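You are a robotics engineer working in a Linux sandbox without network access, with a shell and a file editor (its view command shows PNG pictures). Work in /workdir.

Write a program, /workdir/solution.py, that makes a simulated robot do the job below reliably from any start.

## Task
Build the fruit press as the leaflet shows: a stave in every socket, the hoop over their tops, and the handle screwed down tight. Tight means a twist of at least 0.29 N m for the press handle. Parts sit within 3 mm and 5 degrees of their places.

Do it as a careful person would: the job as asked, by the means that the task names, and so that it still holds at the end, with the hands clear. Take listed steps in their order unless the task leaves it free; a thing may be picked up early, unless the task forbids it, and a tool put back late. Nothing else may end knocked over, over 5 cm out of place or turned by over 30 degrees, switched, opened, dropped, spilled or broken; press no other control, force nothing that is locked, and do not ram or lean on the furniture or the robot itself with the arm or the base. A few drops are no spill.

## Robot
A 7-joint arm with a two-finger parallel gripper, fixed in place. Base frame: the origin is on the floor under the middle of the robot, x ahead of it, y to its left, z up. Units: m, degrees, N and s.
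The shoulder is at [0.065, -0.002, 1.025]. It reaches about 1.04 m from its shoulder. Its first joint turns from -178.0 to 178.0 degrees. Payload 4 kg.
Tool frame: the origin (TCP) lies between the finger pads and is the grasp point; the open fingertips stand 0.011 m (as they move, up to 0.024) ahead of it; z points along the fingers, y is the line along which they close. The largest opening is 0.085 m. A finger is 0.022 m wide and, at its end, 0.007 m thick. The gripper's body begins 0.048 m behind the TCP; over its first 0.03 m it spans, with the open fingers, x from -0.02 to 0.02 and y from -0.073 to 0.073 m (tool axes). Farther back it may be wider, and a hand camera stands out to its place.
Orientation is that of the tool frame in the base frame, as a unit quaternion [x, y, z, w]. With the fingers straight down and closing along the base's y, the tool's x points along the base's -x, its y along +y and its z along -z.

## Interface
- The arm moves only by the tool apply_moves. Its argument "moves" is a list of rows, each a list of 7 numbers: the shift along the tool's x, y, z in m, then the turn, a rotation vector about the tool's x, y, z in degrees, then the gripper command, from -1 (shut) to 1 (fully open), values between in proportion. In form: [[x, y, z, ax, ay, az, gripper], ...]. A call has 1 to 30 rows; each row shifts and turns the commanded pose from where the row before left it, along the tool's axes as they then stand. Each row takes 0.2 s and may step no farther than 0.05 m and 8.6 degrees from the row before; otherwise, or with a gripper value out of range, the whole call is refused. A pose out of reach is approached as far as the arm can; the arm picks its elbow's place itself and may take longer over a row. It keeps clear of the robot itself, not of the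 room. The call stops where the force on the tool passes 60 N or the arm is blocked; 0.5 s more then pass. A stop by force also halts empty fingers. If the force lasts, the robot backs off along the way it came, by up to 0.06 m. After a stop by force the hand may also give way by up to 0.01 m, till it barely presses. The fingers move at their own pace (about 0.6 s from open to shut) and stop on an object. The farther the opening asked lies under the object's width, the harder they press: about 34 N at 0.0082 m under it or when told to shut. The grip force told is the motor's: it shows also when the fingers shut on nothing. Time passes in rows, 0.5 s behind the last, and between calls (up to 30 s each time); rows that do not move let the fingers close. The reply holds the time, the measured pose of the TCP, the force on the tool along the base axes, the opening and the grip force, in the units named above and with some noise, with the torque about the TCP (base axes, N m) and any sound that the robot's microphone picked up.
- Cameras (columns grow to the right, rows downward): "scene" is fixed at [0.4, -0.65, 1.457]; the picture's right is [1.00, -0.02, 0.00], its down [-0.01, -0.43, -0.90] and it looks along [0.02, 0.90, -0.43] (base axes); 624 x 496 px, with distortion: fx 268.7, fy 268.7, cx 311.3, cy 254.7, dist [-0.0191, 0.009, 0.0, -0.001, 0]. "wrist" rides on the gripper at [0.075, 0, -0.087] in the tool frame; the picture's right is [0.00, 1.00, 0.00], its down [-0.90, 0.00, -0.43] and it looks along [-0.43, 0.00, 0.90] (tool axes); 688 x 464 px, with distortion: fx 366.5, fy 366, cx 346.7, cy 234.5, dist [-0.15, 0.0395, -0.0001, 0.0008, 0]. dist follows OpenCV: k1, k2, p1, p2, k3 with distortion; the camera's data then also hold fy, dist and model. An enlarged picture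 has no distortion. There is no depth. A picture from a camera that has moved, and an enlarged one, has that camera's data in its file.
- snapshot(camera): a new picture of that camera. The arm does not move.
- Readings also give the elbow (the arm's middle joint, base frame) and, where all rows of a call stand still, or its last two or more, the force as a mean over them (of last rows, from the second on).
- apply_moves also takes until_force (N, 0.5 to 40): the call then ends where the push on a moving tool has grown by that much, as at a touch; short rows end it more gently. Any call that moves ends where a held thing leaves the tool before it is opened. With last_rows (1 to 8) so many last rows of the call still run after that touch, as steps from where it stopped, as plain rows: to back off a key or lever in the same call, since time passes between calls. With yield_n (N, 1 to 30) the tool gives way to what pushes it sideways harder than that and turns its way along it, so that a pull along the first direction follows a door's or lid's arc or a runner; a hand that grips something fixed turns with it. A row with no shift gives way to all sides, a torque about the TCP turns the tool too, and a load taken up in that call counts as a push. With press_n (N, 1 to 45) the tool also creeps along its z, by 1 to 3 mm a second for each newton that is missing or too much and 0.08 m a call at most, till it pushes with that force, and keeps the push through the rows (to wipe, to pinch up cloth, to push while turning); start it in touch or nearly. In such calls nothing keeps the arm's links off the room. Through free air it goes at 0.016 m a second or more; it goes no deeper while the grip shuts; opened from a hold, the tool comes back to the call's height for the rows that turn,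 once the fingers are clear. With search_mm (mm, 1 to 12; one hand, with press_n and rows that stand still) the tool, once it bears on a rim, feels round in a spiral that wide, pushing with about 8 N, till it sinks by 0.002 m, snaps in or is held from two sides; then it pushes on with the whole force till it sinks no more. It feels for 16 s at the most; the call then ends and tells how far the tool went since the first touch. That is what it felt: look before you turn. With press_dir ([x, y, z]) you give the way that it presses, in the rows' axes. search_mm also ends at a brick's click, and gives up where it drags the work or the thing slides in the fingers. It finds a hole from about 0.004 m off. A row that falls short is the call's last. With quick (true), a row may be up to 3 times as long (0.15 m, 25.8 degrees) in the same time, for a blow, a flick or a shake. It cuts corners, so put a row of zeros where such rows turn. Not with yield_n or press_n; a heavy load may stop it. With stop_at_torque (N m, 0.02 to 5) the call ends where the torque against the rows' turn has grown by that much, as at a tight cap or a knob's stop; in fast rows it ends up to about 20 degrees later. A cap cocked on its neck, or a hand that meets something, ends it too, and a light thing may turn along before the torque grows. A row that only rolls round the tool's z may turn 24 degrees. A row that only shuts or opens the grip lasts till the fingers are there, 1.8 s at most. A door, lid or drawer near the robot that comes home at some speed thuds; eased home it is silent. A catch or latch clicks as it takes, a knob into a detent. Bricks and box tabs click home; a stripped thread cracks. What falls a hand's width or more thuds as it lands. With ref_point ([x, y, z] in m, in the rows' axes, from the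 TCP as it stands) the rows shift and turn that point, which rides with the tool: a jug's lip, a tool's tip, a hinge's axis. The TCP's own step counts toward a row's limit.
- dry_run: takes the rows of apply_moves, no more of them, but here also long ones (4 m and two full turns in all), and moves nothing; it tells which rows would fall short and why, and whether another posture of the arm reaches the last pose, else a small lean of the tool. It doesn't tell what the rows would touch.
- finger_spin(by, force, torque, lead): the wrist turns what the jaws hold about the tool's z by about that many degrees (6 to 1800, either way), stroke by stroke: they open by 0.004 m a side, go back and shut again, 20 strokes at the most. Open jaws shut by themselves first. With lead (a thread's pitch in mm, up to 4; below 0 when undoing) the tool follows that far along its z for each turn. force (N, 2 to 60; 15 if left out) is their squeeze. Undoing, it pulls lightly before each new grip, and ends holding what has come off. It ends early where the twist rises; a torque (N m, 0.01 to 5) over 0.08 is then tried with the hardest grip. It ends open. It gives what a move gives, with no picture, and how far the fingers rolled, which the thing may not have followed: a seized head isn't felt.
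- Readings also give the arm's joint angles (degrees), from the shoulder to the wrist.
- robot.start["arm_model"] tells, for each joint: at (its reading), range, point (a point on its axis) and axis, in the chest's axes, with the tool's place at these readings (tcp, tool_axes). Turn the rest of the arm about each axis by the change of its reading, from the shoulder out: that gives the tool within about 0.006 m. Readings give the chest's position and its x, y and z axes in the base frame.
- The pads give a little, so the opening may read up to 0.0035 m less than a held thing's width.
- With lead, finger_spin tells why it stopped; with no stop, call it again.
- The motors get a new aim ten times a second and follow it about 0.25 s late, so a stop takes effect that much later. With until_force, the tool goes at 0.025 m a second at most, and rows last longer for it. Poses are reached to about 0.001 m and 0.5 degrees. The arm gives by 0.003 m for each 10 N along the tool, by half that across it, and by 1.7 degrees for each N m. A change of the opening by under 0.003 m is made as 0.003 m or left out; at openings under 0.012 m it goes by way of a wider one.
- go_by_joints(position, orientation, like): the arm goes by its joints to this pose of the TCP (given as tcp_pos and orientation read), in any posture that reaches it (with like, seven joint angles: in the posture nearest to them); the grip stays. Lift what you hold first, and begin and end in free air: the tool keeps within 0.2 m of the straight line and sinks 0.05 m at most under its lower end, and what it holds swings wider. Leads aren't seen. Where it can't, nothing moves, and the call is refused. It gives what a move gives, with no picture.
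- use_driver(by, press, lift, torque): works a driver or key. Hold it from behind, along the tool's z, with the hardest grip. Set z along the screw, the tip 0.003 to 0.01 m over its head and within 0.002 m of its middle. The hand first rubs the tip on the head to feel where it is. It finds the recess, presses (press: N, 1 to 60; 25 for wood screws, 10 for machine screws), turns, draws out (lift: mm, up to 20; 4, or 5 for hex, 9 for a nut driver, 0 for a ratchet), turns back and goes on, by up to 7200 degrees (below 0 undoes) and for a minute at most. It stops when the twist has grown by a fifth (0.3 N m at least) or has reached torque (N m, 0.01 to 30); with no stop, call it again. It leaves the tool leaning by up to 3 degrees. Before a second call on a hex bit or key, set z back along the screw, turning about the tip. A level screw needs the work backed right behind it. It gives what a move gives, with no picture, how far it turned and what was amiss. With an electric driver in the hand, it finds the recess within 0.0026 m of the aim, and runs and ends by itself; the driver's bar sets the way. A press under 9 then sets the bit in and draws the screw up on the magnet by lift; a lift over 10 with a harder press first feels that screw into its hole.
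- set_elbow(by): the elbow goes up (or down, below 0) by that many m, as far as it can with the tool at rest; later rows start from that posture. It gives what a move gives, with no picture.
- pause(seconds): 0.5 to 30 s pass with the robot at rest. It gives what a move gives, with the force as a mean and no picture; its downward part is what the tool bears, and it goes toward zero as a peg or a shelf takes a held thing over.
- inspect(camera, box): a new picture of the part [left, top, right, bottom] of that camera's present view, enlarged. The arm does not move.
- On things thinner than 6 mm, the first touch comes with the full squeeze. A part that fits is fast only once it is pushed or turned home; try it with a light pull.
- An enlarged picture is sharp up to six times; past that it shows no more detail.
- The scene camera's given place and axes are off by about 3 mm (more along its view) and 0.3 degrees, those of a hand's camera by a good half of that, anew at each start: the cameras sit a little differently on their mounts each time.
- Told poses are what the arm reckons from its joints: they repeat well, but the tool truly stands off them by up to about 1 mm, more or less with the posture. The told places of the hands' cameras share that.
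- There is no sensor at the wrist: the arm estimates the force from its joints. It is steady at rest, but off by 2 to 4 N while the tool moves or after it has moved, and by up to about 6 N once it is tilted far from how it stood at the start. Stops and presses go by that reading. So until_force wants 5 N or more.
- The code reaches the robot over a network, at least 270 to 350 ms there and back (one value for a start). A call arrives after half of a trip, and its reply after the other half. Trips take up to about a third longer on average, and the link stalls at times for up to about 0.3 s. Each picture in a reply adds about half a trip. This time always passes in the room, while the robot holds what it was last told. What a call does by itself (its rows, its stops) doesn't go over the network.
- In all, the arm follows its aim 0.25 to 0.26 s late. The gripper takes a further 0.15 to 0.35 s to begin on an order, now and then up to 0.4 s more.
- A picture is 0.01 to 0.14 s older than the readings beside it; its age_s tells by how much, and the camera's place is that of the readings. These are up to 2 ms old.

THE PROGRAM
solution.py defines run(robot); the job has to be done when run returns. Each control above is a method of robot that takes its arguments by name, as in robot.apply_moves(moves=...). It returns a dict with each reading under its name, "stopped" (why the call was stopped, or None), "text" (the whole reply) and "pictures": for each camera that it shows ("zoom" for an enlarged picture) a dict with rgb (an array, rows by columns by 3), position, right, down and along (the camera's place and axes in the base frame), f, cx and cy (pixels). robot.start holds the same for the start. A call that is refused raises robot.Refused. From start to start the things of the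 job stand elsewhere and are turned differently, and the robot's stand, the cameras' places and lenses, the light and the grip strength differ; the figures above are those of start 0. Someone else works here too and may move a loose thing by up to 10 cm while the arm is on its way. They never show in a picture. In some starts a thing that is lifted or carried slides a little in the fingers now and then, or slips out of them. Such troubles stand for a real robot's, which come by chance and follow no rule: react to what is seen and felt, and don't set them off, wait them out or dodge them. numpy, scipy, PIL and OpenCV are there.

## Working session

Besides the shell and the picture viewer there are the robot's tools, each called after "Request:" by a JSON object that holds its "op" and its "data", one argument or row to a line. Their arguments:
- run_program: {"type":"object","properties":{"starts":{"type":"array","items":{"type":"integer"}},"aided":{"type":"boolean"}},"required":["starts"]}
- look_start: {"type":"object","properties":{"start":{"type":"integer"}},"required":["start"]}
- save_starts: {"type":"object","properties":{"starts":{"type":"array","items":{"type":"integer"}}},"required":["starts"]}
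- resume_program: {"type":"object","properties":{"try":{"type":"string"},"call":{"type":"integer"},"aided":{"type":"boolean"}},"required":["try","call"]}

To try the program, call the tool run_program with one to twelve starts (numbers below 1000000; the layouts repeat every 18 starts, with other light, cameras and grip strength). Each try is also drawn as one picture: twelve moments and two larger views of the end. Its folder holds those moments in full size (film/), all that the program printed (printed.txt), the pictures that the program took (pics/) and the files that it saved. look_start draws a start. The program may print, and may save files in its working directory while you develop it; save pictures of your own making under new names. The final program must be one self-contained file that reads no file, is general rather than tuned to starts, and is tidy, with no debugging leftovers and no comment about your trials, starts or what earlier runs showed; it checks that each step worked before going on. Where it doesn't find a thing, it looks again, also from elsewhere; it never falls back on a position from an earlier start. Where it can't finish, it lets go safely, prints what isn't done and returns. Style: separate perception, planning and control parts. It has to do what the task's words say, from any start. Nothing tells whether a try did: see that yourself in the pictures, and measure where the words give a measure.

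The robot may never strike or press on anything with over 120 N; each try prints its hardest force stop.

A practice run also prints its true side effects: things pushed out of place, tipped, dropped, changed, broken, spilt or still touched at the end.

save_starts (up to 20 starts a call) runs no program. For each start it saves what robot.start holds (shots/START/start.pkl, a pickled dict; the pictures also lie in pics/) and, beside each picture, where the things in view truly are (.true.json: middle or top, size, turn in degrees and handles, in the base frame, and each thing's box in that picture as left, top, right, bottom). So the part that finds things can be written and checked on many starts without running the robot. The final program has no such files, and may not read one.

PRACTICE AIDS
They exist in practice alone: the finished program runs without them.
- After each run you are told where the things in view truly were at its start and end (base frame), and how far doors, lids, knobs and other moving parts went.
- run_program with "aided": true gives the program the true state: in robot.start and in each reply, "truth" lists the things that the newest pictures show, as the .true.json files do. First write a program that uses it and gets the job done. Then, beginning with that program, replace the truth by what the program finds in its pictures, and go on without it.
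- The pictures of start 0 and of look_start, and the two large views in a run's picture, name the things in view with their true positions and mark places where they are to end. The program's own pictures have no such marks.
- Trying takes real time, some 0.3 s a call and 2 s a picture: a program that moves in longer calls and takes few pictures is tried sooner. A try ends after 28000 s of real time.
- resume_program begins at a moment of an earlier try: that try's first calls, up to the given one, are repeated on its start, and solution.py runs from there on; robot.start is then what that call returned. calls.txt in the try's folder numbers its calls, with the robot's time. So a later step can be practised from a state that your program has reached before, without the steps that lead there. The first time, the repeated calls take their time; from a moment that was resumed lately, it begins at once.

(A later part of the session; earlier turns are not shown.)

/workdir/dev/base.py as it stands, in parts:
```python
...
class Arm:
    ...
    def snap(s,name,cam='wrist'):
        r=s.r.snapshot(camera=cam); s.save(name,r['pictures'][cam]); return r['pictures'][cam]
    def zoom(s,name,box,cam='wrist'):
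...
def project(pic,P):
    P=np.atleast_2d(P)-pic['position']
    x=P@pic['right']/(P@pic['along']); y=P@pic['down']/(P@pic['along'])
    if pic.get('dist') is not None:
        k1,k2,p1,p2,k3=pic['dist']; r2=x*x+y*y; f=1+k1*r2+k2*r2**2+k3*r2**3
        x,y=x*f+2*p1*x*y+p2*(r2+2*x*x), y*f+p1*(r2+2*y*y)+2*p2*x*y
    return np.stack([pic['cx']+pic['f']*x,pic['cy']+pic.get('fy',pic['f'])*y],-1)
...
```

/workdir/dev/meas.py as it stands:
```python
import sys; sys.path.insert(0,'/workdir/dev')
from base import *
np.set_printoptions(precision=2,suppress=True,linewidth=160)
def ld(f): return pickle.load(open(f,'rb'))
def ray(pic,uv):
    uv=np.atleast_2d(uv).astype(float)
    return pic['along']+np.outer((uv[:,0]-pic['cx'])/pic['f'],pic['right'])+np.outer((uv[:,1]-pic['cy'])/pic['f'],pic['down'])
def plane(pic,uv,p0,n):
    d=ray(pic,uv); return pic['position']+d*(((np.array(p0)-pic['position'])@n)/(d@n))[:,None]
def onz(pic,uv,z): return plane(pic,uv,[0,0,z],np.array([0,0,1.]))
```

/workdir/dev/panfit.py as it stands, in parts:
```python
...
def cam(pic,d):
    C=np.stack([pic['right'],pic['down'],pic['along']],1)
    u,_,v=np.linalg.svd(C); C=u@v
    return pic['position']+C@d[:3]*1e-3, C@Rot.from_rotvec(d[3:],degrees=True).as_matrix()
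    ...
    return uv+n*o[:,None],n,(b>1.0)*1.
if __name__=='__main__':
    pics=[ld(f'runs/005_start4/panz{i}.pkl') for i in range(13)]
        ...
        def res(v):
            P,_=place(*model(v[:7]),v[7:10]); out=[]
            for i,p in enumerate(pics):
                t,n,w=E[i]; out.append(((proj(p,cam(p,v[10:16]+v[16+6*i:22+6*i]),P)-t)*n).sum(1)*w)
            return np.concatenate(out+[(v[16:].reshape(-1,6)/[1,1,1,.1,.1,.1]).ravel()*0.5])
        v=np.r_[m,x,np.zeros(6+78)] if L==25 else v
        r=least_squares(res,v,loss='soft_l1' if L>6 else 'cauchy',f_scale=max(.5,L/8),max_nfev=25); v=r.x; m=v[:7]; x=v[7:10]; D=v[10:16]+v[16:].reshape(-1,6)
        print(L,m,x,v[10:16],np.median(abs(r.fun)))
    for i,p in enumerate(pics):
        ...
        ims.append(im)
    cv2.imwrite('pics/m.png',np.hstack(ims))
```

```bash
cd /workdir; python3 - <<'EOF'
import re
s=open('dev/panfit.py').read()
s=s.replace("r=least_squares(res,v,loss='soft_l1' if L>6 else 'cauchy',f_scale=max(.5,L/8),max_nfev=25); v=r.x;","v,fun=gn(res,v,max(.5,L/8),78);").replace("abs(r.fun)","abs(fun)")
s=s.replace("if __name__","""def gn(res,v,sc,npri=0):
    for _ in range(4):
        r=res(v); J=np.stack([(res(v+e*1e-3)-r)/1e-3 for e in np.eye(len(v))],1); d=0*v
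        for _ in range(5):
            w=1/(1+((r+J@d)/sc)**2); w[len(w)-npri:]=1
            d=-np.linalg.solve(J.T@(J*w[:,None])+1e-9*np.eye(len(v)),J.T@(w*r))
        v=v+d
    return v,res(v)
if __name__""")
open('dev/panfit.py','w').write(s)
EOF
python3 dev/panfit.py | tail -14
cat > dev/t.py <<'EOF'
from panfit import *
D=np.array([0.3,1.1,-0.6,-0.05,0,0.11])
def L(f):
    p=ld(f); c=cam(p,D); p['position']=c[0]; p['right'],p['down'],p['along']=c[1].T; return p
def M(n,col,row,uv): return L(f'runs/004_start4/{n}.pkl'),(np.array(uv,float)-[509*col,340*row])*459/340
def Z(n,col,row,uv,z): return onz(*M(n,col,row,uv),z)[:,:2]*1000
def V(n,col,row,uv,x): return plane(*M(n,col,row,uv),[x/1000,0,0],np.array([1.,0,0]))[:,2]*1000-740
h=Z('handle_top',2,0,[(1312,103),(1312,207),(1262,155),(1363,155),(1172,90),(1172,59),(1450,218),(1450,248),(1292,154),(1333,154),(1235,92),(1215,130)],0.764); print('handle',h.round(1).tolist())
xc=(h[0,0]+h[1,0])/2
print('hub top',V('handle_side',3,0,[(1822,187)],xc),'knob top',V('handle_side',3,0,[(1677,142)],h[4,0]),V('handle_side',3,0,[(1953,233)],h[6,0]),'hub bottom',V('handle_side',3,0,[(1828,102)],h[0,0]),'bar top mid',V('handle_side',3,0,[(1742,152)],h[4,0]+(xc-h[4,0])*0.45),'knob bottom',V('handle_side',3,0,[(1682,83)],h[5,0]))
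h=Z('plate_top',0,2,[(257,699),(257,977),(116,838),(397,838)],0.753); print('plate',h.round(1).tolist())
xc=(h[0,0]+h[1,0])/2
print('hub',Z('plate_top',0,2,[(202,854),(318,854),(239,854),(281,854)],0.77).round(1).tolist(), 'disc top',V('plate_side',1,2,[(768,743),(768,716)],xc-50))
print('block',Z('block_top',2,1,[(1164,520),(1383,520),(1244,523),(1304,523),(1236,523),(1312,523)],0.775).round(1).tolist())
print('collar',Z('collar_top',0,1,[(173,503),(343,503),(223,503),(294,503)],0.751).round(1).tolist())
for z in [0.755,0.76,0.765]:
  h=Z('hoop_side',3,2,[(1667,870),(1906,870),(1704,876),(1870,876),(1787,802),(1787,941),(1787,831),(1787,926)],z); print('hoop',z,h.round(1).tolist())
print(Z('hoop_side',3,2,[(1787,775),(1787,908)],0.74))
print('stave',Z('stave_top',0,0,[(239,13),(287,15),(236,21),(291,23)],0.752).round(1).tolist())
p=L('runs/003_start4/pansidez.pkl'); s=688/859.
print('spindle base, thread start, top',plane(p,(np.array([(1291,169),(1292,373),(1291,529)])-[859,0])*s,[0.6195,0,0],np.array([1.,0,0]))[:,2])
p=L('runs/003_start4/spindle.pkl'); g=p['rgb'][20:340,335:365].astype(float).mean((1,2)); v=np.arange(20,340); z=plane(p,np.c_[0*v+350,v],[0.6195,0,0],np.array([1.,0,0]))[:,2]*1000
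g-=gaussian_filter1d(g,8); ps=np.arange(1,4,.01); print('pitch',ps[np.argmax([abs((g*np.exp(2j*np.pi*z/q)).sum()) for q in ps])])
def und(p,uv):
    K=np.array([[p['f'],0,p['cx']],[0,p['fy'],p['cy']],[0,0,1]]); q=cv2.undistortPointsIter(np.array(uv,float)[:,None],K,np.array(p['dist']),None,None,(3,50,1e-9))[:,0]; return q*p['f']+[p['cx'],p['cy']]
p=L('runs/003_start4/leaf.pkl'); s=688/849.
uv=und(p,(np.array([(1097,796),(1436,813),(941,921),(1590,923)])-[849,573])*s); print('leaflet foot, table back',onz(p,uv,0.743).round(3).tolist())
uv=und(p,(np.array([(1437,1062)])-[849,573])*s); y=onz(p,und(p,(np.array([(1436,813)])-[849,573])*s),0.743)[0,1]; print('top',plane(p,uv,[0,y-0.005,0],np.array([0,1.,0])).round(3).tolist())
EOF
python3 dev/t.py
```

```text
3 [ 64.03  22.66  12.72 798.59  75.27  94.83 794.67] [625.52  25.34  -0.26] [ 0.3   1.07 -0.54 -0.06  0.01  0.11] 0.1123995903011761
0 [ 0.13 -0.17  0.05 -0.04  0.06  0.04] apparent shift [-0.39 -0.33  0.06]
1 [ 0.17 -0.27 -0.02  0.    0.06  0.04] apparent shift [-0.55 -0.28  0.07]
2 [ 0.22  0.25  0.12  0.06 -0.01 -0.01] apparent shift [-0.19 -0.02  0.07]
3 [ 0.05 -0.05 -0.16  0.04 -0.01 -0.01] apparent shift [-0.34 -0.03 -0.14]
4 [-0.3  -0.15 -0.16  0.02 -0.04 -0.01] apparent shift [-0.58 -0.17 -0.18]
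5 [-0.24  0.12  0.1  -0.05 -0.05 -0.01] apparent shift [-0.55 -0.44  0.01]
6 [-0.11 -0.12  0.28 -0.08  0.01 -0.02] apparent shift [-0.35 -0.2   0.23]
7 [ 0.03 -0.03 -0.5  -0.09 -0.03 -0.06] apparent shift [-0.05  0.23 -0.66]
8 [ 0.08  0.19  0.18 -0.02 -0.03 -0.07] apparent shift [-0.17 -0.33 -0.13]
9 [ 0.16  0.05  0.12 -0.01 -0.06 -0.02] apparent shift [-0.26 -0.13  0.14]
10 [ 0.1  -0.09 -0.03  0.07 -0.02  0.01] apparent shift [-0.52 -0.05 -0.19]
11 [0.13 0.01 0.1  0.04 0.06 0.02] apparent shift [-0.59 -0.24  0.04]
12 [-0.42  0.27 -0.06  0.05  0.06  0.1 ] apparent shift [-0.03 -0.11 -0.05]
handle [[403.7, -32.6], [436.1, -32.3], [419.8, -48.3], [419.7, -16.3], [399.8, -76.4], [390.4, -76.3], [439.5, 11.8], [449.2, 12.2], [419.4, -38.8], [419.4, -25.8], [400.3, -56.7], [412.0, -63.1]]
hub top [24.03] knob top [25.95] [25.48] hub bottom [1.89] bar top mid [19.95] knob bottom [9.78]
plate [[584.6, -192.6], [686.6, -190.4], [633.0, -242.5], [633.0, -140.9]]
hub [[635.3, -211.5], [635.3, -171.7], [635.3, -198.8], [635.3, -184.4]] disc top [12.97  1.25]
block [[537.4, -371.2], [537.3, -321.3], [538.1, -353.0], [538.0, -339.3], [538.1, -354.8], [538.0, -337.5]]
collar [[455.2, -267.3], [455.3, -235.3], [455.2, -257.9], [455.3, -244.5]]
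hoop 0.755 [[850.2, -402.5], [849.8, -252.0], [856.5, -380.1], [856.3, -273.6], [790.6, -327.2], [945.0, -326.4], [813.3, -327.1], [920.9, -326.5]]
hoop 0.76 [[843.4, -400.5], [843.1, -254.1], [849.6, -378.7], [849.4, -275.1], [785.5, -327.2], [935.6, -326.4], [807.5, -327.1], [912.2, -326.5]]
hoop 0.765 [[836.6, -398.4], [836.3, -256.2], [842.6, -377.3], [842.4, -276.6], [780.3, -327.2], [926.3, -326.5], [801.8, -327.1], [903.4, -326.6]]
[[ 786.17 -327.18]
 [ 919.17 -326.48]]
stave [[409.7, 275.8], [410.5, 295.1], [412.8, 274.5], [413.6, 296.7]]
spindle base, thread start, top [0.78 0.88 0.95]
pitch 1.7500000000000007
leaflet foot, table back [[0.758, -0.18, 0.743], [0.787, 0.242, 0.743], [1.057, -0.583, 0.743], [1.059, 0.616, 0.743]]
top [[0.958, 0.237, 1.001]]
```

```bash
cd /workdir; cat > dev/t.py <<'EOF'
from meas import *
import json
ims=[]
for s in range(18):
    d=ld(f'shots/{s}/start.pkl'); p=d['pictures']['scene']; th=json.load(open(f'shots/{s}/pics/000_scene.true.json'))['things']
    c=np.array(th[0]['centre'][:2]); yaw=np.median([t['yaw'] for t in th if 'stave' in t['name']])+90
    yaw=round(yaw/45)*45
    e=np.array([np.cos(np.radians(yaw)),np.sin(np.radians(yaw))]); g=np.array([-e[1],e[0]])
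    v,u=np.mgrid[0.5:-0.4:-0.0035,0.72:-0.72:-0.0035]
    P=np.c_[c+v.reshape(-1,1)*e+u.reshape(-1,1)*g,np.full(v.size,0.74)]
    uv=project(p,P).reshape(*v.shape,2).astype(np.float32)
    im=cv2.remap(p['rgb'][...,::-1].copy(),uv[...,0],uv[...,1],cv2.INTER_LINEAR)
    r=np.hypot(P[:,0]-0.06,P[:,1]).reshape(v.shape); im[abs(r-0.73)<0.002]=(0,255,0); im[abs(r-0.9)<0.002]=(255,0,0)
    cv2.putText(im,str(s),(3,16),0,0.6,(0,0,255),2); ims.append(im)
ims+= [0*im]*2
cv2.imwrite('pics/m.png',np.vstack([np.hstack(ims[i:i+4]) for i in range(0,20,4)]))
EOF
python3 dev/t.py
```

```text
(no output)
```

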